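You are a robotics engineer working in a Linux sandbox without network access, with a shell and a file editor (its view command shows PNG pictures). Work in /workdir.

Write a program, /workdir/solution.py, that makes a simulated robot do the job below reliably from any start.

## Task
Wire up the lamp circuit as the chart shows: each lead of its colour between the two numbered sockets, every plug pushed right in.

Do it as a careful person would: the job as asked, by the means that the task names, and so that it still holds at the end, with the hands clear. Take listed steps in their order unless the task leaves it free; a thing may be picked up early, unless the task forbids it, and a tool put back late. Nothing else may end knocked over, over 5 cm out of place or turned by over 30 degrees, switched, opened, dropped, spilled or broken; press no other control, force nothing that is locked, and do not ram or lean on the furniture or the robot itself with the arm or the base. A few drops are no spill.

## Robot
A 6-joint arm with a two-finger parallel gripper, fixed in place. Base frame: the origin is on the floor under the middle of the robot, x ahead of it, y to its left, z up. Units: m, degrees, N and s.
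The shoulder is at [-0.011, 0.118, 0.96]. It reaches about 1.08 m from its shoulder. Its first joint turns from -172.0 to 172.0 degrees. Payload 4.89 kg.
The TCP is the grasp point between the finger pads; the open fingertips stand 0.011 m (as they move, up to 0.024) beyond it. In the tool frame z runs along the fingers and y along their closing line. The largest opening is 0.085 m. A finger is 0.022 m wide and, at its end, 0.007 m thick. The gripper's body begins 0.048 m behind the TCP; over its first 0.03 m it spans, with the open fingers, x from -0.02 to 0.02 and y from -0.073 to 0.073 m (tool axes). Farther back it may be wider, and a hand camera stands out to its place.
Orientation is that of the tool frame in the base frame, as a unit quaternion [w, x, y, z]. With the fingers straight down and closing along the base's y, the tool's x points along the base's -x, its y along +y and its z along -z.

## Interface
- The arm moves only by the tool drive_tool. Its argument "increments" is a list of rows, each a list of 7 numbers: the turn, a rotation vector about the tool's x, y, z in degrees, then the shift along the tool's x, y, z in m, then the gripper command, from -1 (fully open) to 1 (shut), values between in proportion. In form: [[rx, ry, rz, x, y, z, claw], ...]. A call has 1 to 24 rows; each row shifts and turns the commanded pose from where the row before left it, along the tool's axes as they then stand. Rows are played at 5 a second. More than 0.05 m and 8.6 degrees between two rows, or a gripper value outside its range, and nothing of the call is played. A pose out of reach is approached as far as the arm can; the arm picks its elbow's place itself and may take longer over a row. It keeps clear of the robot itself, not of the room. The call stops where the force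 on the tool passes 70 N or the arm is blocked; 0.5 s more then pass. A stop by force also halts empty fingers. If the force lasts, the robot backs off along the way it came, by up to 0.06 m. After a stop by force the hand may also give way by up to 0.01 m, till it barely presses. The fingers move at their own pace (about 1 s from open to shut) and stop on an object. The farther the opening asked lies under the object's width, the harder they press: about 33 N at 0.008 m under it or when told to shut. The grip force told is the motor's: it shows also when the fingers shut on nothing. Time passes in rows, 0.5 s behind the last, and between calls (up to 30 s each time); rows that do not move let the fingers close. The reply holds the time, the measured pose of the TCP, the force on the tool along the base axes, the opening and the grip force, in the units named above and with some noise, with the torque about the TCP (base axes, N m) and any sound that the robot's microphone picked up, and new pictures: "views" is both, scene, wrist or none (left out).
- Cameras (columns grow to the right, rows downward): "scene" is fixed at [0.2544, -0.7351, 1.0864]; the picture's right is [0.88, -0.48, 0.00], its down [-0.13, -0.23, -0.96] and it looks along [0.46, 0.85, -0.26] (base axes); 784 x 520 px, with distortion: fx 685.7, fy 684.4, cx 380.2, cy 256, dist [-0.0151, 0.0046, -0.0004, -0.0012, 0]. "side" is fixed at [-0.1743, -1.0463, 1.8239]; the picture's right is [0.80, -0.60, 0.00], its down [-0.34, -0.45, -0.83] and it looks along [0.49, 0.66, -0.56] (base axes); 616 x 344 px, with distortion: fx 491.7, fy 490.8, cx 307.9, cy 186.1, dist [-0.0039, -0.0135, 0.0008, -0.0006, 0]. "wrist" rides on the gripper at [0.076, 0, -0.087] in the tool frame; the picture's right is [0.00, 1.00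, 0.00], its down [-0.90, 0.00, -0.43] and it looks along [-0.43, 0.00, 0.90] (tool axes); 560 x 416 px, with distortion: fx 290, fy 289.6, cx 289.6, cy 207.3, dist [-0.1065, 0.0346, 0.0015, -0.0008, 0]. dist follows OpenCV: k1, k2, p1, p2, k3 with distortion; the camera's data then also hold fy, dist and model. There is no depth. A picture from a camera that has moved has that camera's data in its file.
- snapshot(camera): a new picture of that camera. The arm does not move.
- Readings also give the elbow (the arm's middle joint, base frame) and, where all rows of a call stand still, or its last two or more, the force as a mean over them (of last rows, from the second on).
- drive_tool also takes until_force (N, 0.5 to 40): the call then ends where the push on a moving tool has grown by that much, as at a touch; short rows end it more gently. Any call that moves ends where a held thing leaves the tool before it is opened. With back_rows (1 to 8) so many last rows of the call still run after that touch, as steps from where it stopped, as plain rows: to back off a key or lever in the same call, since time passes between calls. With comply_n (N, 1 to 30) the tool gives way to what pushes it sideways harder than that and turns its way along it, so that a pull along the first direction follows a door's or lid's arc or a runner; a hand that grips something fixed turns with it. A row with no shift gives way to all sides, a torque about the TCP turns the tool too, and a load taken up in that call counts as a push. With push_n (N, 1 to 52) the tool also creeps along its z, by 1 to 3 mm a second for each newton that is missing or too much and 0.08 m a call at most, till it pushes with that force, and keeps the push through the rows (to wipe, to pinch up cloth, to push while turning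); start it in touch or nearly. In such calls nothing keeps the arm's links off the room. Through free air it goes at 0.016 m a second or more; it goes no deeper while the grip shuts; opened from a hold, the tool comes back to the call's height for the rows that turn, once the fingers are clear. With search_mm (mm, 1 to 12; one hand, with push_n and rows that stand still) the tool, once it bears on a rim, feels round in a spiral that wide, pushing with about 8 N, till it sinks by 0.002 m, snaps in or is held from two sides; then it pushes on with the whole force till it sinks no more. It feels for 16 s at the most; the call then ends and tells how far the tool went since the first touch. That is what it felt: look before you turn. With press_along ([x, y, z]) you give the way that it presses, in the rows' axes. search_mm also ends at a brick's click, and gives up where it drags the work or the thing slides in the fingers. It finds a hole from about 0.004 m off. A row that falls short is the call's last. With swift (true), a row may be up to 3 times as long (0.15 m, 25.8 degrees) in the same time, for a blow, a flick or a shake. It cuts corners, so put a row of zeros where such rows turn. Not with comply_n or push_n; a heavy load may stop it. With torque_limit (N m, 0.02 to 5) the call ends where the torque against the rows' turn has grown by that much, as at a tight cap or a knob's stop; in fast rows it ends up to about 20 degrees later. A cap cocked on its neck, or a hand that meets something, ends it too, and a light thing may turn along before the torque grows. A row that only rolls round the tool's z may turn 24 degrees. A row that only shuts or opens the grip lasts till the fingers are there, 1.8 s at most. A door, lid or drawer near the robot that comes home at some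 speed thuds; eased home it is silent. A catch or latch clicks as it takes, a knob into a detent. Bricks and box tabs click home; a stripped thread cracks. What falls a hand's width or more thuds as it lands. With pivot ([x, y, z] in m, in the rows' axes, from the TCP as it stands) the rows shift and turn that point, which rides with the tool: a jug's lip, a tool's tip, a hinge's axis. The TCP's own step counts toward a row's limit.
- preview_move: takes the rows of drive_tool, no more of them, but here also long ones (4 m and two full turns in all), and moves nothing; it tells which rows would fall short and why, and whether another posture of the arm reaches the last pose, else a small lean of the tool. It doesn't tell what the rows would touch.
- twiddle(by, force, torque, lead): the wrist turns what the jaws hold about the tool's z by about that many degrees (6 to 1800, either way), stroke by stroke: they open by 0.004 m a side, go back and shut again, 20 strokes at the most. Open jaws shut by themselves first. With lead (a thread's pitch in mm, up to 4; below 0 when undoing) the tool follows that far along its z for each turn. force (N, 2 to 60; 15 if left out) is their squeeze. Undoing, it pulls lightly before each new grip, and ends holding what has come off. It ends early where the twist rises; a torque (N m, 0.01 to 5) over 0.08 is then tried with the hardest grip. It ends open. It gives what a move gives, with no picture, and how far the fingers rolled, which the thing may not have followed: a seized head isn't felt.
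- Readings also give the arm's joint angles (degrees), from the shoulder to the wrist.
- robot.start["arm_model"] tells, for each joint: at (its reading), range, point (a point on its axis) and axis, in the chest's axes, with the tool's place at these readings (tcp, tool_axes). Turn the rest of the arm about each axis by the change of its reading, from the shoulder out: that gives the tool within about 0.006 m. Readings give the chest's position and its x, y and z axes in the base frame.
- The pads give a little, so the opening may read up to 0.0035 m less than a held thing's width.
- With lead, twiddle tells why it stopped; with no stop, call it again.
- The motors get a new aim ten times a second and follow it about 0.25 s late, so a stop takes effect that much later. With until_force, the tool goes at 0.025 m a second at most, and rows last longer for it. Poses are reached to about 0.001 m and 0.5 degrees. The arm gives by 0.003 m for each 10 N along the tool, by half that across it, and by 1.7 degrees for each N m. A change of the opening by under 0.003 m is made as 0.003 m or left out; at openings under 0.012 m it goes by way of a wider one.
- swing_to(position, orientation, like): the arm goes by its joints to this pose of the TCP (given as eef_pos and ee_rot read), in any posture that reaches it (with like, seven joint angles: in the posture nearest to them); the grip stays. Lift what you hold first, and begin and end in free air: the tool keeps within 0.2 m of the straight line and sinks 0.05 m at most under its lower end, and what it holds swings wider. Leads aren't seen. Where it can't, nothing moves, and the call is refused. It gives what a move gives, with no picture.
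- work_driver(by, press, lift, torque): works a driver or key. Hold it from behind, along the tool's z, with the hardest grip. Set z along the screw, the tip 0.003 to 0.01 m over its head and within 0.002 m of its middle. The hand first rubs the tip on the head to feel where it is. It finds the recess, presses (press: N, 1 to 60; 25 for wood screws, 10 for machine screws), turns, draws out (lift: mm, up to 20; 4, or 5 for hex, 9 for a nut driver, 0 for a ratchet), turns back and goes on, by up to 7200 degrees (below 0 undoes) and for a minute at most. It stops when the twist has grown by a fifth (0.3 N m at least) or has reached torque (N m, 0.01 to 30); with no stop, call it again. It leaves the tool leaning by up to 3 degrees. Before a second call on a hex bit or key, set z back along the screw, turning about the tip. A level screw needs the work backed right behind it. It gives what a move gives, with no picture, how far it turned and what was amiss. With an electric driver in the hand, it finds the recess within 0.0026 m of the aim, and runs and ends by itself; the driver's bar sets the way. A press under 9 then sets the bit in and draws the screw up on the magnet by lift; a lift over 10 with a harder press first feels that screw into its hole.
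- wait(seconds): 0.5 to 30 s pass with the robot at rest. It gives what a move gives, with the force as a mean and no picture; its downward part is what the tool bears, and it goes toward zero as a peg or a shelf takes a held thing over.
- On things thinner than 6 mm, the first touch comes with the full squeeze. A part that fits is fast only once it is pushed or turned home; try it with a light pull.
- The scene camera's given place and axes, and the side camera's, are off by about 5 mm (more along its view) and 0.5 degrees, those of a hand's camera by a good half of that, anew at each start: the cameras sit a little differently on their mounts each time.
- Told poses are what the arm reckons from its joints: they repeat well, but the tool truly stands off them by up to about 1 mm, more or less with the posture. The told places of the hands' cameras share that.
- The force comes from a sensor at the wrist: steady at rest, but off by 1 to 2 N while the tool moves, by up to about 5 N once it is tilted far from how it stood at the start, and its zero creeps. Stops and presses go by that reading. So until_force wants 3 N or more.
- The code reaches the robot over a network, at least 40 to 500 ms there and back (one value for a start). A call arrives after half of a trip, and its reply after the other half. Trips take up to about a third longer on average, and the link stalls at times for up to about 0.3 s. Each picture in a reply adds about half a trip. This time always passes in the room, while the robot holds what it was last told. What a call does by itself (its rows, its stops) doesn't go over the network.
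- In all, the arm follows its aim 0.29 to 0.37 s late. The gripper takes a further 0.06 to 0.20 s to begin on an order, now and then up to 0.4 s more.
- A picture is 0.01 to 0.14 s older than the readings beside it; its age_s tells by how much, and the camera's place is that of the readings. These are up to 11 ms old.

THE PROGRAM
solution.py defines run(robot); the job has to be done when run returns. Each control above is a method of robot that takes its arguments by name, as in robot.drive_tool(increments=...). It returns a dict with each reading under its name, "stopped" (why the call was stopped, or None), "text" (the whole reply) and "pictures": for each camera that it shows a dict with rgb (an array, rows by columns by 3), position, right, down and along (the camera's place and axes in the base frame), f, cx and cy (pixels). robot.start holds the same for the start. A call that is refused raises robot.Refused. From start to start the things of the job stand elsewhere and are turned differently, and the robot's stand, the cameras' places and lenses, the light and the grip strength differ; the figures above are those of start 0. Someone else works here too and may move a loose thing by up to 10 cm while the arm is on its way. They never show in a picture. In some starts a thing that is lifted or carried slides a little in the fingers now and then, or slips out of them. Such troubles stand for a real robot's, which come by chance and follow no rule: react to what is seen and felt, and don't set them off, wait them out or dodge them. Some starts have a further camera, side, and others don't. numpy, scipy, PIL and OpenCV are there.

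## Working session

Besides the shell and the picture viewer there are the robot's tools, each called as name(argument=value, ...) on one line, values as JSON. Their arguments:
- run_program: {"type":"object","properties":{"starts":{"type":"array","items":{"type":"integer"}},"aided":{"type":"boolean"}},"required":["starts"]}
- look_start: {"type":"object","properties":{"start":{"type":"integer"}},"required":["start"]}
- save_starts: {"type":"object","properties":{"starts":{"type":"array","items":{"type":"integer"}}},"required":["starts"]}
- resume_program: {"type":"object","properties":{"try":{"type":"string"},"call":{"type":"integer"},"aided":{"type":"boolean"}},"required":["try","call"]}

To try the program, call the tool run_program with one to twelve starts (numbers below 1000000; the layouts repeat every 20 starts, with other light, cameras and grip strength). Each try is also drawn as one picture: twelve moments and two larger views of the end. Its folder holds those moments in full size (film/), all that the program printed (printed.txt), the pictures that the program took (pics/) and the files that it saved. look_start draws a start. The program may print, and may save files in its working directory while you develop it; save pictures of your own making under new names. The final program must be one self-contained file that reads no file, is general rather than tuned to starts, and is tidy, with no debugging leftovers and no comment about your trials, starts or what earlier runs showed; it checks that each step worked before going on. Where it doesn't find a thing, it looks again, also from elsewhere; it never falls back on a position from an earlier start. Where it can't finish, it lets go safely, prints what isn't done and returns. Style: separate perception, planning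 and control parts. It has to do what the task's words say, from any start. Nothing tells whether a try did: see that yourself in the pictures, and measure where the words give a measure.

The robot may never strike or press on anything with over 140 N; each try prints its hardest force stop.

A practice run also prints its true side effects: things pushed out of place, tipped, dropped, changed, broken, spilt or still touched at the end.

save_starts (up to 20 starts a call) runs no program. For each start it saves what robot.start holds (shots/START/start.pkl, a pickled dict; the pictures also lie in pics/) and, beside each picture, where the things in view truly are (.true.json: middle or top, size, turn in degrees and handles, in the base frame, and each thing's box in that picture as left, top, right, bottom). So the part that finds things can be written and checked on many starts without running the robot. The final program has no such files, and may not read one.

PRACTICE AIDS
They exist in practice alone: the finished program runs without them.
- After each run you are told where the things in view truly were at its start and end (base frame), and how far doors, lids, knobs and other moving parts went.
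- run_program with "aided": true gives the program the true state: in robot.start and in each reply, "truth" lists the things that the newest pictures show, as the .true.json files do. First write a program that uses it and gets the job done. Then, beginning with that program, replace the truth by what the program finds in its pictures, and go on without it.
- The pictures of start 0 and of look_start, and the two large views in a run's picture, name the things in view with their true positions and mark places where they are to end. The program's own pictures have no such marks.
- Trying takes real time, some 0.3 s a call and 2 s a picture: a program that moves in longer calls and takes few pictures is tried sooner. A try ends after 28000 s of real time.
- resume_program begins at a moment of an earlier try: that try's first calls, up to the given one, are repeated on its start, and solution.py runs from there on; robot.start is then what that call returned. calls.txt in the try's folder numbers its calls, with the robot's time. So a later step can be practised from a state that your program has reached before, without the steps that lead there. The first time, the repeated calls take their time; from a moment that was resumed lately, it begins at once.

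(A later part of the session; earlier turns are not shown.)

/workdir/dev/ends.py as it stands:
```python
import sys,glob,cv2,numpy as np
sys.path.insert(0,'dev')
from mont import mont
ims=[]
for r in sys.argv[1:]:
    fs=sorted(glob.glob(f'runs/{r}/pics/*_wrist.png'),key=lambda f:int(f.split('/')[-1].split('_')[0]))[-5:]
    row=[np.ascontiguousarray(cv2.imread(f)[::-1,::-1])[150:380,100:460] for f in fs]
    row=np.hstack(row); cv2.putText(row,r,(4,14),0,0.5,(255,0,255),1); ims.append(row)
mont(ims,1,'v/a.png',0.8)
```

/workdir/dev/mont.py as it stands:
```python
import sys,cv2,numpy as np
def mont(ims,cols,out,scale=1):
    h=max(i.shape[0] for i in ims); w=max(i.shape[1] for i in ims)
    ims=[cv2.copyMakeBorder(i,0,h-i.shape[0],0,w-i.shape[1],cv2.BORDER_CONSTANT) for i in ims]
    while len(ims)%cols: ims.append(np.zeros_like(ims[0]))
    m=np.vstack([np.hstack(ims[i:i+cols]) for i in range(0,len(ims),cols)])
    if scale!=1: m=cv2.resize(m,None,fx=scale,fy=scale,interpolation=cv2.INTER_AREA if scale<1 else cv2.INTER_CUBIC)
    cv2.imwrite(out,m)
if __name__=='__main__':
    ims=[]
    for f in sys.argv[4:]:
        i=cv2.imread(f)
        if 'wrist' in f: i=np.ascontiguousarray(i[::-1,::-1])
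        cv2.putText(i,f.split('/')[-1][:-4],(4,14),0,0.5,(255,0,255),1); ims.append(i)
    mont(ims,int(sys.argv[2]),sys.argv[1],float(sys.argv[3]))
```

run_program(starts=[120,121,123,126,127,128,131,138])

```text
start 120: the program ran to its end; ended at 1510 s after 607 calls; force stops 0; side effects: none; picture: runs/020_start120/film.png
truly, at the start (base frame, m): red lead middle [0.588, 0.113, 0.742]; red plug middle [0.708, 0.163, 0.746], turned -77.0 degrees; red plug middle [0.718, 0.12, 0.746], turned -77.0 degrees; red lead middle [0.619, 0.298, 0.744]; red plug middle [0.724, 0.372, 0.746], turned -68.0 degrees; red plug middle [0.744, 0.337, 0.746], turned -68.0 degrees; yellow lead middle [0.541, -0.115, 0.742]; yellow plug middle [0.666, -0.152, 0.746], turned -116.0 degrees; yellow plug middle [0.646, -0.192, 0.746], turned -116.0 degrees; yellow lead middle [0.6, -0.01, 0.742]; yellow plug middle [0.704, 0.067, 0.746], turned -64.0 degrees; yellow plug middle [0.724, 0.028, 0.746], turned -63.0 degrees; black lead middle [0.53, -0.036, 0.742]; black plug middle [0.659, -0.044, 0.747], turned -104.0 degrees; black plug middle [0.65, -0.089, 0.746], turned -100.0 degrees; green lead middle [0.636, 0.287, 0.743]
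truly, at the end (base frame, m): red lead middle [0.718, 0.248, 0.752]; red plug middle [0.832, 0.368, 0.766], turned -90.0 degrees; red plug middle [0.831, 0.13, 0.766], turned -90.0 degrees; red lead middle [0.719, 0.243, 0.761]; red plug middle [0.832, 0.249, 0.766], turned 90.0 degrees; red plug middle [0.832, 0.316, 0.766], turned 90.0 degrees; yellow lead middle [0.707, -0.103, 0.75]; yellow plug middle [0.831, -0.041, 0.766], turned -90.0 degrees; yellow plug middle [0.831, -0.17, 0.766], turned -90.0 degrees; yellow lead middle [0.711, -0.013, 0.751]; yellow plug middle [0.832, 0.078, 0.766], turned -90.0 degrees; yellow plug middle [0.831, -0.104, 0.766], turned -90.0 degrees; black lead middle [0.712, 0.11, 0.752]; black plug middle [0.832, 0.197, 0.766], turned -90.0 degrees; black plug middle [0.831, 0.011, 0.766], turned -90.0 degrees; green lead middle [0.707, -0.204, 0.75]
home 14 setbacks 4

start 121: the program ran to its end; ended at 1556 s after 632 calls; force stops 0; side effects: none; picture: runs/020_start121/film.png
truly, at the start (base frame, m): red lead middle [0.564, 0.131, 0.742]; red plug middle [0.674, 0.207, 0.746], turned -63.0 degrees; red plug middle [0.687, 0.164, 0.746], turned -63.0 degrees; red lead middle [0.523, 0.411, 0.742]; red plug middle [0.646, 0.453, 0.746], turned -81.0 degrees; red plug middle [0.653, 0.41, 0.746], turned -81.0 degrees; yellow lead middle [0.458, -0.206, 0.742]; yellow plug middle [0.569, -0.137, 0.746], turned -68.0 degrees; yellow plug middle [0.585, -0.178, 0.746], turned -68.0 degrees; yellow lead middle [0.495, 0.039, 0.743]; yellow plug middle [0.619, 0.1, 0.746], turned -73.0 degrees; yellow plug middle [0.612, 0.06, 0.746], turned -69.0 degrees; black lead middle [0.507, 0.004, 0.743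]; black plug middle [0.642, 0.0, 0.746], turned -97.0 degrees; black plug middle [0.623, -0.04, 0.746], turned -98.0 degrees; green lead middle [0.561, 0.274, 0.742]
truly, at the end (base frame, m): red lead middle [0.618, 0.3, 0.751]; red plug middle [0.731, 0.418, 0.766], turned -90.0 degrees; red plug middle [0.731, 0.181, 0.766], turned -90.0 degrees; red lead middle [0.604, 0.333, 0.75]; red plug middle [0.731, 0.367, 0.766], turned -90.0 degrees; red plug middle [0.731, 0.3, 0.766], turned -90.0 degrees; yellow lead middle [0.607, -0.057, 0.751]; yellow plug middle [0.731, 0.009, 0.766], turned -90.0 degrees; yellow plug middle [0.731, -0.12, 0.766], turned -90.0 degrees; yellow lead middle [0.611, 0.041, 0.751]; yellow plug middle [0.731, 0.129, 0.766], turned -90.0 degrees; yellow plug middle [0.731, -0.054, 0.766], turned -91.0 degrees; black lead middle [0.611, 0.157, 0.751]; black plug middle [0.731, 0.247, 0.766], turned -90.0 degrees; black plug middle [0.731, 0.062, 0.766], turned -90.0 degrees; green lead middle [0.606, -0.155, 0.752]
home 14 setbacks 4

start 123: the program ran to its end; ended at 1470 s after 634 calls; force stops 0; side effects: none; picture: runs/020_start123/film.png
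truly, at the start (base frame, m): red lead middle [0.455, 0.188, 0.742]; red plug middle [0.584, 0.208, 0.746], turned -91.0 degrees; red plug middle [0.583, 0.164, 0.746], turned -91.0 degrees; red lead middle [0.511, 0.327, 0.743]; red plug middle [0.615, 0.406, 0.746], turned -61.0 degrees; red plug middle [0.633, 0.366, 0.746], turned -65.0 degrees; yellow lead middle [0.5, -0.168, 0.742]; yellow plug middle [0.629, -0.152, 0.746], turned -93.0 degrees; yellow plug middle [0.627, -0.196, 0.746], turned -93.0 degrees; yellow lead middle [0.452, 0.019, 0.742]; yellow plug middle [0.546, 0.109, 0.746], turned -56.0 degrees; yellow plug middle [0.57, 0.073, 0.746], turned -56.0 degrees; black lead middle [0.461, -0.028, 0.744]; black plug middle [0.584, 0.014, 0.746], turned -81.0 degrees; black plug middle [0.591, -0.029, 0.746], turned -82.0 degrees; green lead middle [0.455, 0.262, 0.743]
truly, at the end (base frame, m): red lead middle [0.568, 0.3, 0.754]; red plug middle [0.682, 0.418, 0.766], turned -90.0 degrees; red plug middle [0.681, 0.18, 0.766], turned -90.0 degrees; red lead middle [0.558, 0.345, 0.756]; red plug middle [0.682, 0.366, 0.766], turned 89.0 degrees; red plug middle [0.681, 0.299, 0.766], turned 90.0 degrees; yellow lead middle [0.566, -0.053, 0.764]; yellow plug middle [0.681, 0.009, 0.766], turned 90.0 degrees; yellow plug middle [0.681, -0.12, 0.766], turned -84.0 degrees; yellow lead middle [0.561, 0.04, 0.75]; yellow plug middle [0.681, 0.128, 0.766], turned -90.0 degrees; yellow plug middle [0.681, -0.054, 0.766], turned -90.0 degrees; black lead middle [0.561, 0.154, 0.752]; black plug middle [0.682, 0.247, 0.766], turned -90.0 degrees; black plug middle [0.681, 0.061, 0.766], turned -90.0 degrees; green lead middle [0.557, -0.15, 0.749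]
home 14 setbacks 2

start 126: the program ran to its end; ended at 1638 s after 634 calls; force stops 0; side effects: none; picture: runs/020_start126/film.png
truly, at the start (base frame, m): red lead middle [0.535, 0.139, 0.742]; red plug middle [0.663, 0.117, 0.746], turned -109.0 degrees; red plug middle [0.648, 0.075, 0.746], turned -109.0 degrees; red lead middle [0.522, 0.355, 0.742]; red plug middle [0.651, 0.371, 0.746], turned -92.0 degrees; red plug middle [0.649, 0.327, 0.746], turned -93.0 degrees; yellow lead middle [0.576, -0.177, 0.743]; yellow plug middle [0.691, -0.237, 0.746], turned -127.0 degrees; yellow plug middle [0.665, -0.273, 0.746], turned -126.0 degrees; yellow lead middle [0.49, -0.045, 0.742]; yellow plug middle [0.618, -0.023, 0.746], turned -90.0 degrees; yellow plug middle [0.618, -0.067, 0.746], turned -90.0 degrees; black lead middle [0.523, -0.189, 0.744]; black plug middle [0.637, -0.116, 0.747], turned -70.0 degrees; black plug middle [0.648, -0.168, 0.746], turned -67.0 degrees; green lead middle [0.552, 0.27, 0.742]
truly, at the end (base frame, m): red lead middle [0.62, 0.202, 0.755]; red plug middle [0.731, 0.319, 0.766], turned -90.0 degrees; red plug middle [0.731, 0.081, 0.766], turned -90.0 degrees; red lead middle [0.605, 0.229, 0.749]; red plug middle [0.731, 0.266, 0.766], turned -90.0 degrees; red plug middle [0.731, 0.2, 0.766], turned -90.0 degrees; yellow lead middle [0.627, -0.173, 0.751]; yellow plug middle [0.731, -0.22, 0.766], turned 90.0 degrees; yellow plug middle [0.731, -0.09, 0.766], turned 90.0 degrees; yellow lead middle [0.612, -0.064, 0.751]; yellow plug middle [0.731, 0.028, 0.766], turned -90.0 degrees; yellow plug middle [0.731, -0.154, 0.766], turned -90.0 degrees; black lead middle [0.625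, 0.019, 0.761]; black plug middle [0.731, 0.147, 0.766], turned -90.0 degrees; black plug middle [0.731, -0.038, 0.766], turned -90.0 degrees; green lead middle [0.606, -0.256, 0.753]
home 14 setbacks 3

start 127: the program ran to its end; ended at 1141 s after 501 calls; force stops 0; side effects: none; picture: runs/020_start127/film.png
truly, at the start (base frame, m): red lead middle [0.489, 0.139, 0.742]; red plug middle [0.609, 0.161, 0.746], turned -85.0 degrees; red plug middle [0.624, 0.116, 0.746], turned -99.0 degrees; red lead middle [0.567, 0.338, 0.742]; red plug middle [0.693, 0.371, 0.746], turned -85.0 degrees; red plug middle [0.697, 0.327, 0.746], turned -85.0 degrees; yellow lead middle [0.565, -0.184, 0.742]; yellow plug middle [0.693, -0.161, 0.746], turned -89.0 degrees; yellow plug middle [0.694, -0.205, 0.746], turned -89.0 degrees; yellow lead middle [0.478, 0.062, 0.742]; yellow plug middle [0.607, 0.049, 0.746], turned -106.0 degrees; yellow plug middle [0.595, 0.007, 0.746], turned -106.0 degrees; black lead middle [0.564, 0.057, 0.743]; black plug middle [0.692, 0.037, 0.746], turned -109.0 degrees; black plug middle [0.678, -0.005, 0.746], turned -109.0 degrees; green lead middle [0.54, 0.23, 0.742]
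truly, at the end (base frame, m): red lead middle [0.618, 0.252, 0.752]; red plug middle [0.731, 0.368, 0.766], turned -90.0 degrees; red plug middle [0.731, 0.131, 0.766], turned -90.0 degrees; red lead middle [0.605, 0.271, 0.75]; red plug middle [0.731, 0.317, 0.766], turned -90.0 degrees; red plug middle [0.731, 0.249, 0.766], turned -90.0 degrees; yellow lead middle [0.607, -0.104, 0.749]; yellow plug middle [0.731, -0.041, 0.766], turned -90.0 degrees; yellow plug middle [0.731, -0.17, 0.766], turned -90.0 degrees; yellow lead middle [0.638, 0.036, 0.754]; yellow plug middle [0.731, 0.079, 0.766], turned -90.0 degrees; yellow plug middle [0.731, -0.104, 0.766], turned -90.0 degrees; black lead middle [0.615, 0.092, 0.751]; black plug middle [0.731, 0.197, 0.766], turned -90.0 degrees; black plug middle [0.731, 0.011, 0.766], turned -90.0 degrees; green lead middle [0.606, -0.205, 0.751]
home 14 setbacks 1

start 128: the program ran to its end; ended at 1162 s after 531 calls; force stops 0; side effects: none; picture: runs/020_start128/film.png
truly, at the start (base frame, m): red lead middle [0.496, 0.279, 0.742]; red plug middle [0.626, 0.287, 0.746], turned -96.0 degrees; red plug middle [0.621, 0.243, 0.746], turned -96.0 degrees; red lead middle [0.527, 0.504, 0.742]; red plug middle [0.654, 0.476, 0.746], turned -112.0 degrees; red plug middle [0.638, 0.435, 0.746], turned -112.0 degrees; yellow lead middle [0.432, -0.074, 0.741]; yellow plug middle [0.561, -0.056, 0.746], turned -91.0 degrees; yellow plug middle [0.56, -0.1, 0.746], turned -91.0 degrees; yellow lead middle [0.453, 0.121, 0.742]; yellow plug middle [0.575, 0.164, 0.746], turned -80.0 degrees; yellow plug middle [0.583, 0.121, 0.746], turned -80.0 degrees; black lead middle [0.557, 0.085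, 0.742]; black plug middle [0.685, 0.117, 0.746], turned -93.0 degrees; black plug middle [0.683, 0.073, 0.746], turned -93.0 degrees; green lead middle [0.564, 0.316, 0.743]
truly, at the end (base frame, m): red lead middle [0.618, 0.348, 0.753]; red plug middle [0.732, 0.468, 0.766], turned -90.0 degrees; red plug middle [0.732, 0.23, 0.766], turned -90.0 degrees; red lead middle [0.605, 0.378, 0.75]; red plug middle [0.732, 0.416, 0.766], turned -90.0 degrees; red plug middle [0.732, 0.349, 0.766], turned -90.0 degrees; yellow lead middle [0.607, -0.003, 0.75]; yellow plug middle [0.731, 0.059, 0.766], turned -90.0 degrees; yellow plug middle [0.731, -0.07, 0.766], turned -90.0 degrees; yellow lead middle [0.611, 0.085, 0.75]; yellow plug middle [0.731, 0.178, 0.766], turned -90.0 degrees; yellow plug middle [0.731, -0.004, 0.766], turned -90.0 degrees; black lead middle [0.614, 0.203, 0.761]; black plug middle [0.732, 0.297, 0.766], turned 90.0 degrees; black plug middle [0.731, 0.111, 0.766], turned -89.0 degrees; green lead middle [0.607, -0.097, 0.751]
home 14 setbacks 0

start 131: the program ran to its end; ended at 1306 s after 543 calls; force stops 0; side effects: none; picture: runs/020_start131/film.png
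truly, at the start (base frame, m): red lead middle [0.579, 0.201, 0.743]; red plug middle [0.709, 0.187, 0.746], turned -102.0 degrees; red plug middle [0.697, 0.149, 0.746], turned -104.0 degrees; red lead middle [0.578, 0.454, 0.742]; red plug middle [0.708, 0.463, 0.746], turned -96.0 degrees; red plug middle [0.703, 0.419, 0.746], turned -96.0 degrees; yellow lead middle [0.597, -0.135, 0.742]; yellow plug middle [0.727, -0.141, 0.746], turned -102.0 degrees; yellow plug middle [0.717, -0.184, 0.746], turned -102.0 degrees; yellow lead middle [0.566, 0.079, 0.742]; yellow plug middle [0.696, 0.07, 0.746], turned -104.0 degrees; yellow plug middle [0.686, 0.027, 0.746], turned -104.0 degrees; black lead middle [0.492, -0.076, 0.742]; black plug middle [0.6, -0.004, 0.746], turned -66.0 degrees; black plug middle [0.618, -0.044, 0.746], turned -66.0 degrees; green lead middle [0.605, 0.229, 0.744]
truly, at the end (base frame, m): red lead middle [0.668, 0.298, 0.753]; red plug middle [0.781, 0.418, 0.766], turned -90.0 degrees; red plug middle [0.781, 0.181, 0.766], turned -90.0 degrees; red lead middle [0.655, 0.328, 0.75]; red plug middle [0.781, 0.366, 0.766], turned -90.0 degrees; red plug middle [0.781, 0.299, 0.766], turned -90.0 degrees; yellow lead middle [0.666, -0.052, 0.765]; yellow plug middle [0.781, 0.009, 0.766], turned 90.0 degrees; yellow plug middle [0.781, -0.12, 0.766], turned -80.0 degrees; yellow lead middle [0.661, 0.039, 0.75]; yellow plug middle [0.781, 0.128, 0.766], turned -90.0 degrees; yellow plug middle [0.781, -0.054, 0.766], turned -90.0 degrees; black lead middle [0.661, 0.158, 0.752]; black plug middle [0.781, 0.247, 0.766], turned -90.0 degrees; black plug middle [0.781, 0.061, 0.766], turned -90.0 degrees; green lead middle [0.657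, -0.151, 0.749]
home 14 setbacks 1

start 138: the program ran to its end; ended at 1711 s after 642 calls; force stops 0; side effects: none; picture: runs/020_start138/film.png
truly, at the start (base frame, m): red lead middle [0.585, 0.091, 0.742]; red plug middle [0.71, 0.128, 0.746], turned -83.0 degrees; red plug middle [0.715, 0.084, 0.746], turned -83.0 degrees; red lead middle [0.61, 0.323, 0.742]; red plug middle [0.729, 0.375, 0.746], turned -76.0 degrees; red plug middle [0.74, 0.333, 0.746], turned -76.0 degrees; yellow lead middle [0.549, -0.258, 0.744]; yellow plug middle [0.656, -0.182, 0.746], turned -64.0 degrees; yellow plug middle [0.673, -0.224, 0.746], turned -67.0 degrees; yellow lead middle [0.612, -0.025, 0.745]; yellow plug middle [0.735, 0.017, 0.746], turned -85.0 degrees; yellow plug middle [0.739, -0.027, 0.746], turned -85.0 degrees; black lead middle [0.522, -0.02, 0.742]; black plug middle [0.652, -0.026, 0.746], turned -102.0 degrees; black plug middle [0.642, -0.069, 0.746], turned -102.0 degrees; green lead middle [0.601, 0.194, 0.742]
truly, at the end (base frame, m): red lead middle [0.668, 0.25, 0.753]; red plug middle [0.782, 0.368, 0.766], turned -90.0 degrees; red plug middle [0.782, 0.13, 0.766], turned -90.0 degrees; red lead middle [0.655, 0.278, 0.75]; red plug middle [0.782, 0.316, 0.766], turned -90.0 degrees; red plug middle [0.782, 0.249, 0.766], turned -90.0 degrees; yellow lead middle [0.66, -0.116, 0.751]; yellow plug middle [0.781, -0.041, 0.766], turned -90.0 degrees; yellow plug middle [0.781, -0.17, 0.766], turned -90.0 degrees; yellow lead middle [0.671, 0.021, 0.75]; yellow plug middle [0.781, 0.078, 0.766], turned -90.0 degrees; yellow plug middle [0.781, -0.104, 0.766], turned -90.0 degrees; black lead middle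 [0.667, 0.081, 0.752]; black plug middle [0.782, 0.197, 0.766], turned -90.0 degrees; black plug middle [0.781, 0.011, 0.766], turned -90.0 degrees; green lead middle [0.657, -0.202, 0.749]
home 14 setbacks 2
```

```bash
cd /workdir; cp main.py dev/main_020.py; python3 dev/brief.py -b 020_start{120,121,123,126,127,128,131,138} | cut -c1-220; python3 dev/ends.py 020_start{120,121,123,126,127,128,131,138}
```

```text
## 020_start120
18 yel(-124,2,26)>9 ASIDE black [-190. -68.] CLEAR s-12 r0.0 b0 to(-155,-50)
68 yel(-201,-217,-50)>11 r0.0 SIGHT[1.7, 1.0, 0.8, 0.1, 0.0, 0.96] in18/21N
225 gre(-102,194,-20)>13 r0.0 HAUL [-115. -150.] in19/19N
296 red(-131,323,80)>3 z8p4 r31.1 b28 CLEAR s31 r0.2 b28 w3.6
316 red(-126,352,80)>3 z8p5 r28.1 b28 CLEAR s31 r0.2 b28 w3.6
336 red(-122,380,80)>3 z8p7 r16.3 b24 CLEAR s20 r0.2 b24
418 red(-119,404,80)>3 z8p6 HOOK -116 CLEAR s-148 r0.0 b-60 w2.9 to(-165,360)
445 red(-146,260,-30)>2 SINGLEred r0.2 b36 w13.5 SIGHT[1.6, 0.8, 0.1, 0.2, 0.3, 0.89] in20/20N
509 bla(-152,-87,13)>4 z9p0 r85.5 b-46 CLEAR s-88 r0.0 b-86 w2.9 to(-120,-10)
532 bla(-124,1,10)>4 r0.0 b-22 HAUL [-140. -15.] in18/18N
## 020_start121
18 yel(-177,-212,22)>8 ASIDE black [-105. -74.] CLEAR s0 r0.0 b0 to(-160,-55)
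38 yel(-176,-212,22)>8 r3.8 b40 CLEAR s8 r0.2 b40
89 yel(-147,-243,-34)>11 r29.5 b-50 CLEAR s-98 r0.0 b-86 w2.7 to(-120,-195)
205 gre(-58,176,-2)>13 r0.0 HAUL [-135. -150.] in18/20N
245 gre(-138,-131,22)>10 ag0.69 r1.4 b-26 CLEAR s-16 r0.0 b-26 to(-185,-200)
368 red(-73,131,28)>1 r0.0 FRONT[0.2, 1.2] in18/17N
432 yel(-129,-2,2)>9 ASIDE black [-143. -108.] CLEAR s0 r0.0 b0 to(-160,-135)
452 yel(-128,-3,2)>9 r17.8 CLEAR s31 r0.0 b0 w4.1 to(-115,-120)
472 bla(-148,-34,-4)>4 ASIDE yellow [-133. 22.] CLEAR s0 r0.0 b0 to(-125,55)
492 bla(-148,-35,-4)>4 z8p1 r0.0 HAUL [-140. -15.] in18/18N
530 bla(-140,-6,-13)>7 r0.0 FRONT[0.2, 1.1] in18/12N
## 020_start123
18 gre(-110,193,10)>13 ASIDE yellow [ -68. -271.] CLEAR s0 r0.0 b0 to(-125,-250)
38 gre(-110,193,10)>13 r0.0 HAUL [-140. -160.] in18/23N
110 red(-94,290,71)>3 r1.9 CLEAR s8 r0.0 b0 to(-115,315)
130 red(-81,264,17)>3 r0.0 HAUL [-120. 265.] in18/16N
264 bla(-112,-61,10)>4 ASIDE yellow [-126. -3.] CLEAR s0 r0.0 b0 to(-160,-20)
284 bla(-114,-62,13)>4 ASIDE yellow [-151. 33.] CLEAR s0 r0.0 b0 to(-145,65)
304 bla(-114,-62,13)>4 ASIDE yellow [-154. -19.] CLEAR s0 r0.0 b0 to(-185,-30)
388 yel(-155,59,24)>6 r17.2 b52 CLEAR s16 r0.2 b52
471 yel(-73,-226,-6)>8 HOOK -131 CLEAR s-158 r0.0 b-60 w2.8 to(-125,-140)
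498 yel(-129,-137,-4)>8 r0.0 HAUL [-120. -210.] in18/16N
534 yel(-143,-217,-50)>11 r0.0 FRONT[0.2, -1.0] in18/19N
## 020_start126
18 bla(-109,-93,20)>4 ASIDE yellow [-128. 2.] CLEAR s0 r0.0 b0 to(-115,50)
38 bla(-109,-93,20)>4 ASIDE red [-84. 142.] CLEAR s0 r0.0 b0 to(-130,190)
58 bla(-109,-93,20)>4 ASIDE red [-127. 187.] CLEAR s0 r0.0 b0 to(-160,190)
78 bla(-109,-93,20)>4 r0.0 b-22 HAUL [-140. 0.] FRONT[1.0, 0.6] in18/17N
148 yel(-79,-142,-86)>11 r0.0 HAUL [-165. -85.] enter3 in18/17N
186 yel(-150,-76,-50)>8 r0.0 w14.7 FRONT[0.1, 1.0] in18/13N
246 yel(-124,-46,-15)>9 r6.2 b-34 CLEAR s-83 r0.0 b-86 w2.7 to(-120,-125)
366 gre(-78,235,-18)>13 r0.0 HAUL [-130. -165.] in18/20N
493 red(-101,104,-17)>5 r27.4 b-58 CLEAR s-35 r0.0 b-62 w6.5 to(-165,105)
546 red(-122,212,30)>1 r9.0 b-14 CLEAR s-38 r0.0 b-14 w5.5 to(-135,245)
568 red(-137,253,40)>1 z7p-3 HOOK -62 CLEAR s-88 r0.0 b-60 w2.5 to(-120,335)
## 020_start127
141 gre(-76,207,10)>13 r0.0 HAUL [-135. -140.] in17/16N
340 yel(-150,-17,-17)>9 r8.4 CLEAR s12 r0.6 b0 to(-165,-45)
## 020_start128
18 yel(-187,-180,0)>8 ASIDE black [-64. -52.] CLEAR s0 r0.0 b0 to(-125,-45)
232 gre(-54,214,28)>13 r0.0 HAUL [-135. -145.] enter3 in18/19N
429 bla(-54,5,-20)>4 ag0.41 HOOK -98 CLEAR s-123 r0.0 b-60 w2.8 to(-120,85)
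456 bla(-99,83,12)>4 r0.0 HAUL [-140. -45.] in18/20N
494 bla(-144,-21,-40)>7 r0.0 w13.6 SIGHT[1.7, 0.6, -0.0, -0.3, -1.7, 0.89] in19/16N
## 020_start131
18 gre(-67,170,17)>13 r0.0 HAUL [-135. -160.] in17/13N
55 gre(-133,-153,17)>10 SINGLEred r0.0 in18/15N
86 red(-91,344,-6)>3 SINGLEred r0.0 FRONT[0.2, 1.2] in18/15N
117 red(-81,116,-34)>2 r29.0 CLEAR s31 r0.0 b0 w4.0 to(-115,180)
233 bla(-195,-80,22)>4 ASIDE yellow [-99. -5.] CLEAR s0 r0.0 b0 to(-115,50)
253 bla(-195,-80,22)>4 r0.0 FRONT[0.2, 1.0] in18/19N
285 bla(-201,-77,-73)>7 r0.0 FRONT[-0.4, 1.2] in18/24N
379 yel(-69,-215,-11)>8 HOOK -116 CLEAR s-148 r0.0 b-60 w2.8 to(-120,-140)
406 yel(-125,-134,-2)>8 r0.0 HAUL [-135. -205.] in18/17N
## 020_start138
18 gre(-70,196,20)>13 ASIDE yellow [-123. -249.] CLEAR s0 r0.0 b0 to(-155,-245)
38 gre(-70,196,20)>13 ASIDE yellow [-154. -243.] CLEAR s-20 r0.0 b0 to(-115,-245)
58 gre(-70,196,20)>13 r0.0 HAUL [-140. -160.] enter4 in18/24N
252 bla(-145,-50,-11)>4 ASIDE yellow [-60. -8.] CLEAR s0 r0.0 b0 to(-115,50)
364 yel(-81,-28,-45)>9 r5.3 CLEAR s-8 r0.0 b0 to(-115,-45)
419 yel(-152,-208,24)>8 HOOK -83 CLEAR s-93 r0.3 b-60 w2.7 to(-120,-130)
447 yel(-123,-132,-4)>8 r0.0 HAUL [-135. -205.] in18/22N
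519 blu(-171,-270,-86)>14 HOOK -96 r112.0 b56 CLEAR s31 r0.2 b56 w3.9
543 blu(-191,-313,-116)>12 HOOK -158 r10.0 b20 CLEAR s16 r0.2 b20
567 blu(-200,-331,-114)>12 HOOK -143 r0.0 HAUL [-115. -345.] in18/19N
```

View /workdir/v/a.png

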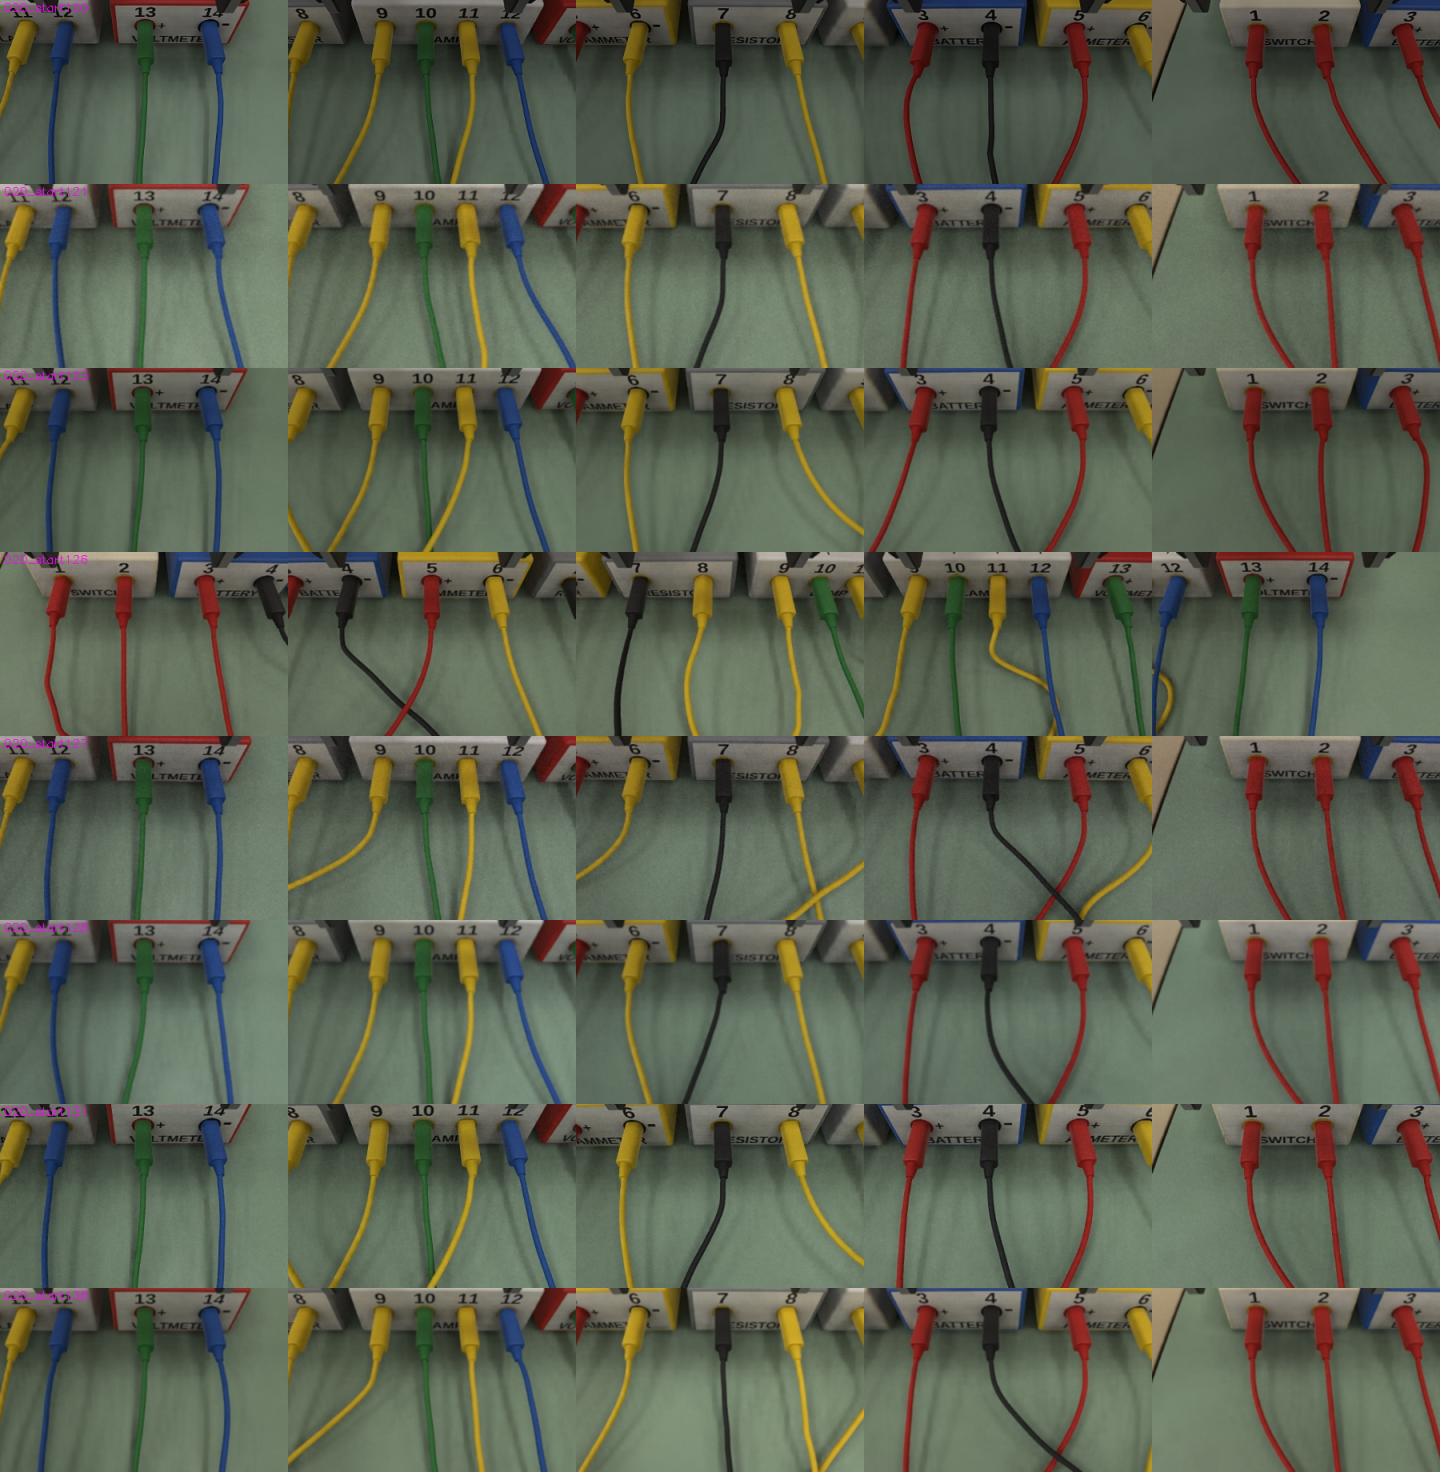

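```bash
cd /workdir; cat dev/build.sh; wc -l src/*.py; cat dev/t_log.py; grep -n "log(\|mark(\|show(\|show_near(" src/*.py
```

```text
#!/bin/bash
cd /workdir; cat src/*.py > main.py
if [ -n "$1" ]; then cat main.py "$@" > solution.py; else cp main.py solution.py; fi
python3 -c "import ast;ast.parse(open('/workdir/solution.py').read())"
  178 src/10_base.py
   97 src/20_sockets.py
  332 src/30_leads.py
  234 src/35_fit.py
  304 src/50_plan.py
   41 src/55_ways.py
   97 src/60_hand.py
  179 src/65_skills.py
  323 src/70_job.py
 1785 total


# ---- development only
import pickle as _pickle, copy as _copy
np.set_printoptions(precision=1, suppress=True, linewidth=200)
_N = [0]
_PICS = []
_JOB = []
_PAL = np.array([[0,0,255],[0,220,255],[0,200,0],[255,80,0],[255,255,255]],float)


class _Rec:
    def __init__(self, robot):
        self._r = robot; self.start = robot.start; self.Refused = robot.Refused
    def __getattr__(self, name):
        f = getattr(self._r, name)
        def call(*a, **k):
            r = f(*a, **k); _N[0] += 1
            if r.get('pictures'):
                _PICS.append((_N[0], {k: v for k, v in r.items() if k not in ('pictures', 'truth')},
                              {c: {k: v for k, v in p.items() if k != 'rgb'} for c, p in r['pictures'].items()}))
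            if r.get('heard') or (r.get('stopped') and 'until_force' not in k): log('   !', r.get('heard'), r.get('stopped'))
            return r
        return call


def log(*a):
    with open('log.txt', 'a') as f:
        print(f'{_N[0]:4d}', *[round(float(x), 4) if isinstance(x, (float, np.floating)) else x for x in a], file=f)


def mark(job):
    state = {k: v for k, v in job.__dict__.items() if k not in ('hand', 'scout', 'ways_made', 'tried', 'on_top', 'ghosts')}; state['row'] = job.hand.row
    hand = {k: v for k, v in job.hand.__dict__.items() if k in ('mount', 'opening', 'aim')}
    def plain(v):
        if isinstance(v, Row): return ('Row', v.middle, v.yaw, v.offsets)
        if isinstance(v, Plug): return ('Plug', v.colour, v.middle, v.yaw, v.pitch, v.score, v.socket)
        if isinstance(v, Counter): return v
        if isinstance(v, dict): return {k: plain(x) for k, x in v.items()}
        if isinstance(v, list): return [plain(x) for x in v]
        return v
    _pickle.dump((plain(state), hand), open(f'state_{_N[0]:04d}.pkl', 'wb'))
    _pickle.dump(_PICS, open('pics.pkl', 'wb'))
    _JOB[:] = [job]
    log('== seated', sorted(k + 1 for k in job.seated))


def _draw(b, leads=(), chosen=None):
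    g = b.grid
    def P(pt):
        x, y = g.pixels(pt); return (int(round(g.shape[1] - 0.5 - x)), int(round(g.shape[0] - 0.5 - y)))
    im = sum(p.image * (b.source == k)[..., None] * p.seen[..., None] for k, p in enumerate(b.sheets))[..., ::-1] * np.array([135, 160, 138])
    im = np.ascontiguousarray(np.uint8(np.clip(im, 0, 255))[::-1, ::-1])
    for l in leads:
        for q in l.cable[::3]: cv2.circle(im, P(q), 1, (255, 0, 255), -1)
        for p in l.plugs:
            cv2.arrowedLine(im, P(p.point(-0.017)), P(p.point(0.033)), (255, 255, 255) if p is chosen else (255, 0, 255), 1, tipLength=0.2)
    cv2.putText(im, str(_N[0]), (170, 440), 0, 0.8, (255, 255, 255), 2)
    return im


def show(job, mosaic, leads, move):
    cv2.imwrite(f'ov_{_N[0]:04d}.jpg', _draw(mosaic, leads, move and move.plug)[:, 150:1120])
    log('leads', ' '.join(f"{l.plugs[0].colour[:3]}{len(l.plugs)}:{l.score:.1f}" for l in leads),
        '| move', move and (move.plug.colour, move.plug.middle[:2] * 1000, round(move.plug.yaw), move.socket + 1))


def show_near(near, grips):
    g = near.grid; z = 2
    def P(pt):
        x, y = g.pixels(pt); return (int(round((g.shape[1] - 0.5 - x) * z)), int(round((g.shape[0] - 0.5 - y) * z)))
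    im = np.uint8(np.clip(near.sheets[0].image[::-1, ::-1, ::-1] * np.array([135, 160, 138]), 0, 255))
    ov = np.zeros((*g.shape, 3), np.uint8); ov[near.any] = (120, 120, 120); ov[near.tall] = (0, 140, 255); ov[near.thick] = (0, 0, 255); ov[near.fixed] = (255, 0, 0)
    im, ov = cv2.resize(im, None, fx=z, fy=z), cv2.resize(ov[::-1, ::-1], None, fx=z, fy=z, interpolation=0)
    for t in (im, ov):
        for q, sh in zip(near.cable, near.cable_shows): cv2.circle(t, P(q), 1, (255, 0, 255) if sh else (90, 0, 90), -1)
        for k, (gr, col) in enumerate(zip(grips, ((0, 255, 0), (255, 255, 0)))):
            if gr is None: continue
            for s in (1, -1):
                h = gr.opening / 2
                cv2.polylines(t, [np.int32([P(gr.position + a * heading(gr.yaw) + s * b * heading(gr.yaw + 90)) for a, b in ((-.011, h), (.011, h), (.011, h + .0075), (-.011, h + .0075))])], True, col, 1)
            cv2.putText(ov, f'{_N[0]} r{gr.risk:.1f}', (152, 164 + 16 * k), 0, 0.5, col, 1)
    cv2.imwrite(f'nr_{_N[0]:04d}.jpg', np.vstack([im[150:490, 150:450], ov[150:490, 150:450]]))


Grip.__repr__ = lambda g: f'at{g.position * 1000} yaw{g.yaw:.0f} o{g.opening * 1000:.0f} s{g.along * 1000:.0f} r{g.risk:.1f} b{g.slide * 1000:.0f}'
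_run = run
def run(robot):
    try:
        _run(_Rec(robot))
    finally:
        _pickle.dump(_PICS, open('pics.pkl', 'wb'))
        print('home', _JOB and len(_JOB[0].home), 'setbacks', _JOB and sum(_JOB[0].setbacks.values()))
src/35_fit.py:233:    log('gap', plug.socket + 1, round(gap * 1000, 1), round(share, 2), 1)
src/65_skills.py:24:        log('caught', hand.position * 1000, hand.force)
src/65_skills.py:44:        log('take', (hand.position - grip.position) * 1000, hand.force)
src/65_skills.py:47:            log('shut', hand.width, hand.force)
src/65_skills.py:136:        log('sight', (hand.in_hand(plug).middle - self.held.middle) * 1000, round(hand.in_hand(plug).yaw, 1), round(hand.in_hand(plug).pitch - self.held.pitch, 1), round(agreement, 2))
src/65_skills.py:140:        log('ring', ring and round(ring * 1000, 1))
src/65_skills.py:150:        log('front', self.tip * 1000, self.trim * 1000)
src/65_skills.py:152:        log('enter', self.tip * 1000, self.hand.force)
src/65_skills.py:156:            log('search', self.tip * 1000, self.hand.force)
src/65_skills.py:172:            log('push', depth, self.tip * 1000, hand.force, self.snapped)
src/70_job.py:77:        log('fit', exact.middle * 1000, round(exact.yaw, 1), round(exact.pitch, 1), round(agreement, 2))
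src/70_job.py:135:        log('clear', grip)
src/70_job.py:149:        log('spot', spot * 1000)
src/70_job.py:165:            log('aside', move.plug.colour, move.plug.middle[:2] * 1000)
src/70_job.py:169:                show_near(near, [None, grip])
src/70_job.py:177:        show_near(far, [None, grip])
src/70_job.py:187:        log('hook', round(hook * 1000))
src/70_job.py:203:            log('postpone', grip)
src/70_job.py:215:        move.haul and log('haul', landing * 1000)
src/70_job.py:224:            log('in', insertion.snapped)
src/70_job.py:227:        log('failed', hand.position * 1000, hand.width, hand.force, hand.reply['stopped'])
src/70_job.py:250:            show_near(near, [grip, grip_for_clearing(near, self.tried)])
src/70_job.py:251:            log('grip', grip)
src/70_job.py:260:        log('reseat', plug.socket + 1, gap * 1000)
src/70_job.py:286:            mark(self)
src/70_job.py:294:            show(self, mosaic, leads, moves[0] if moves else None)
```

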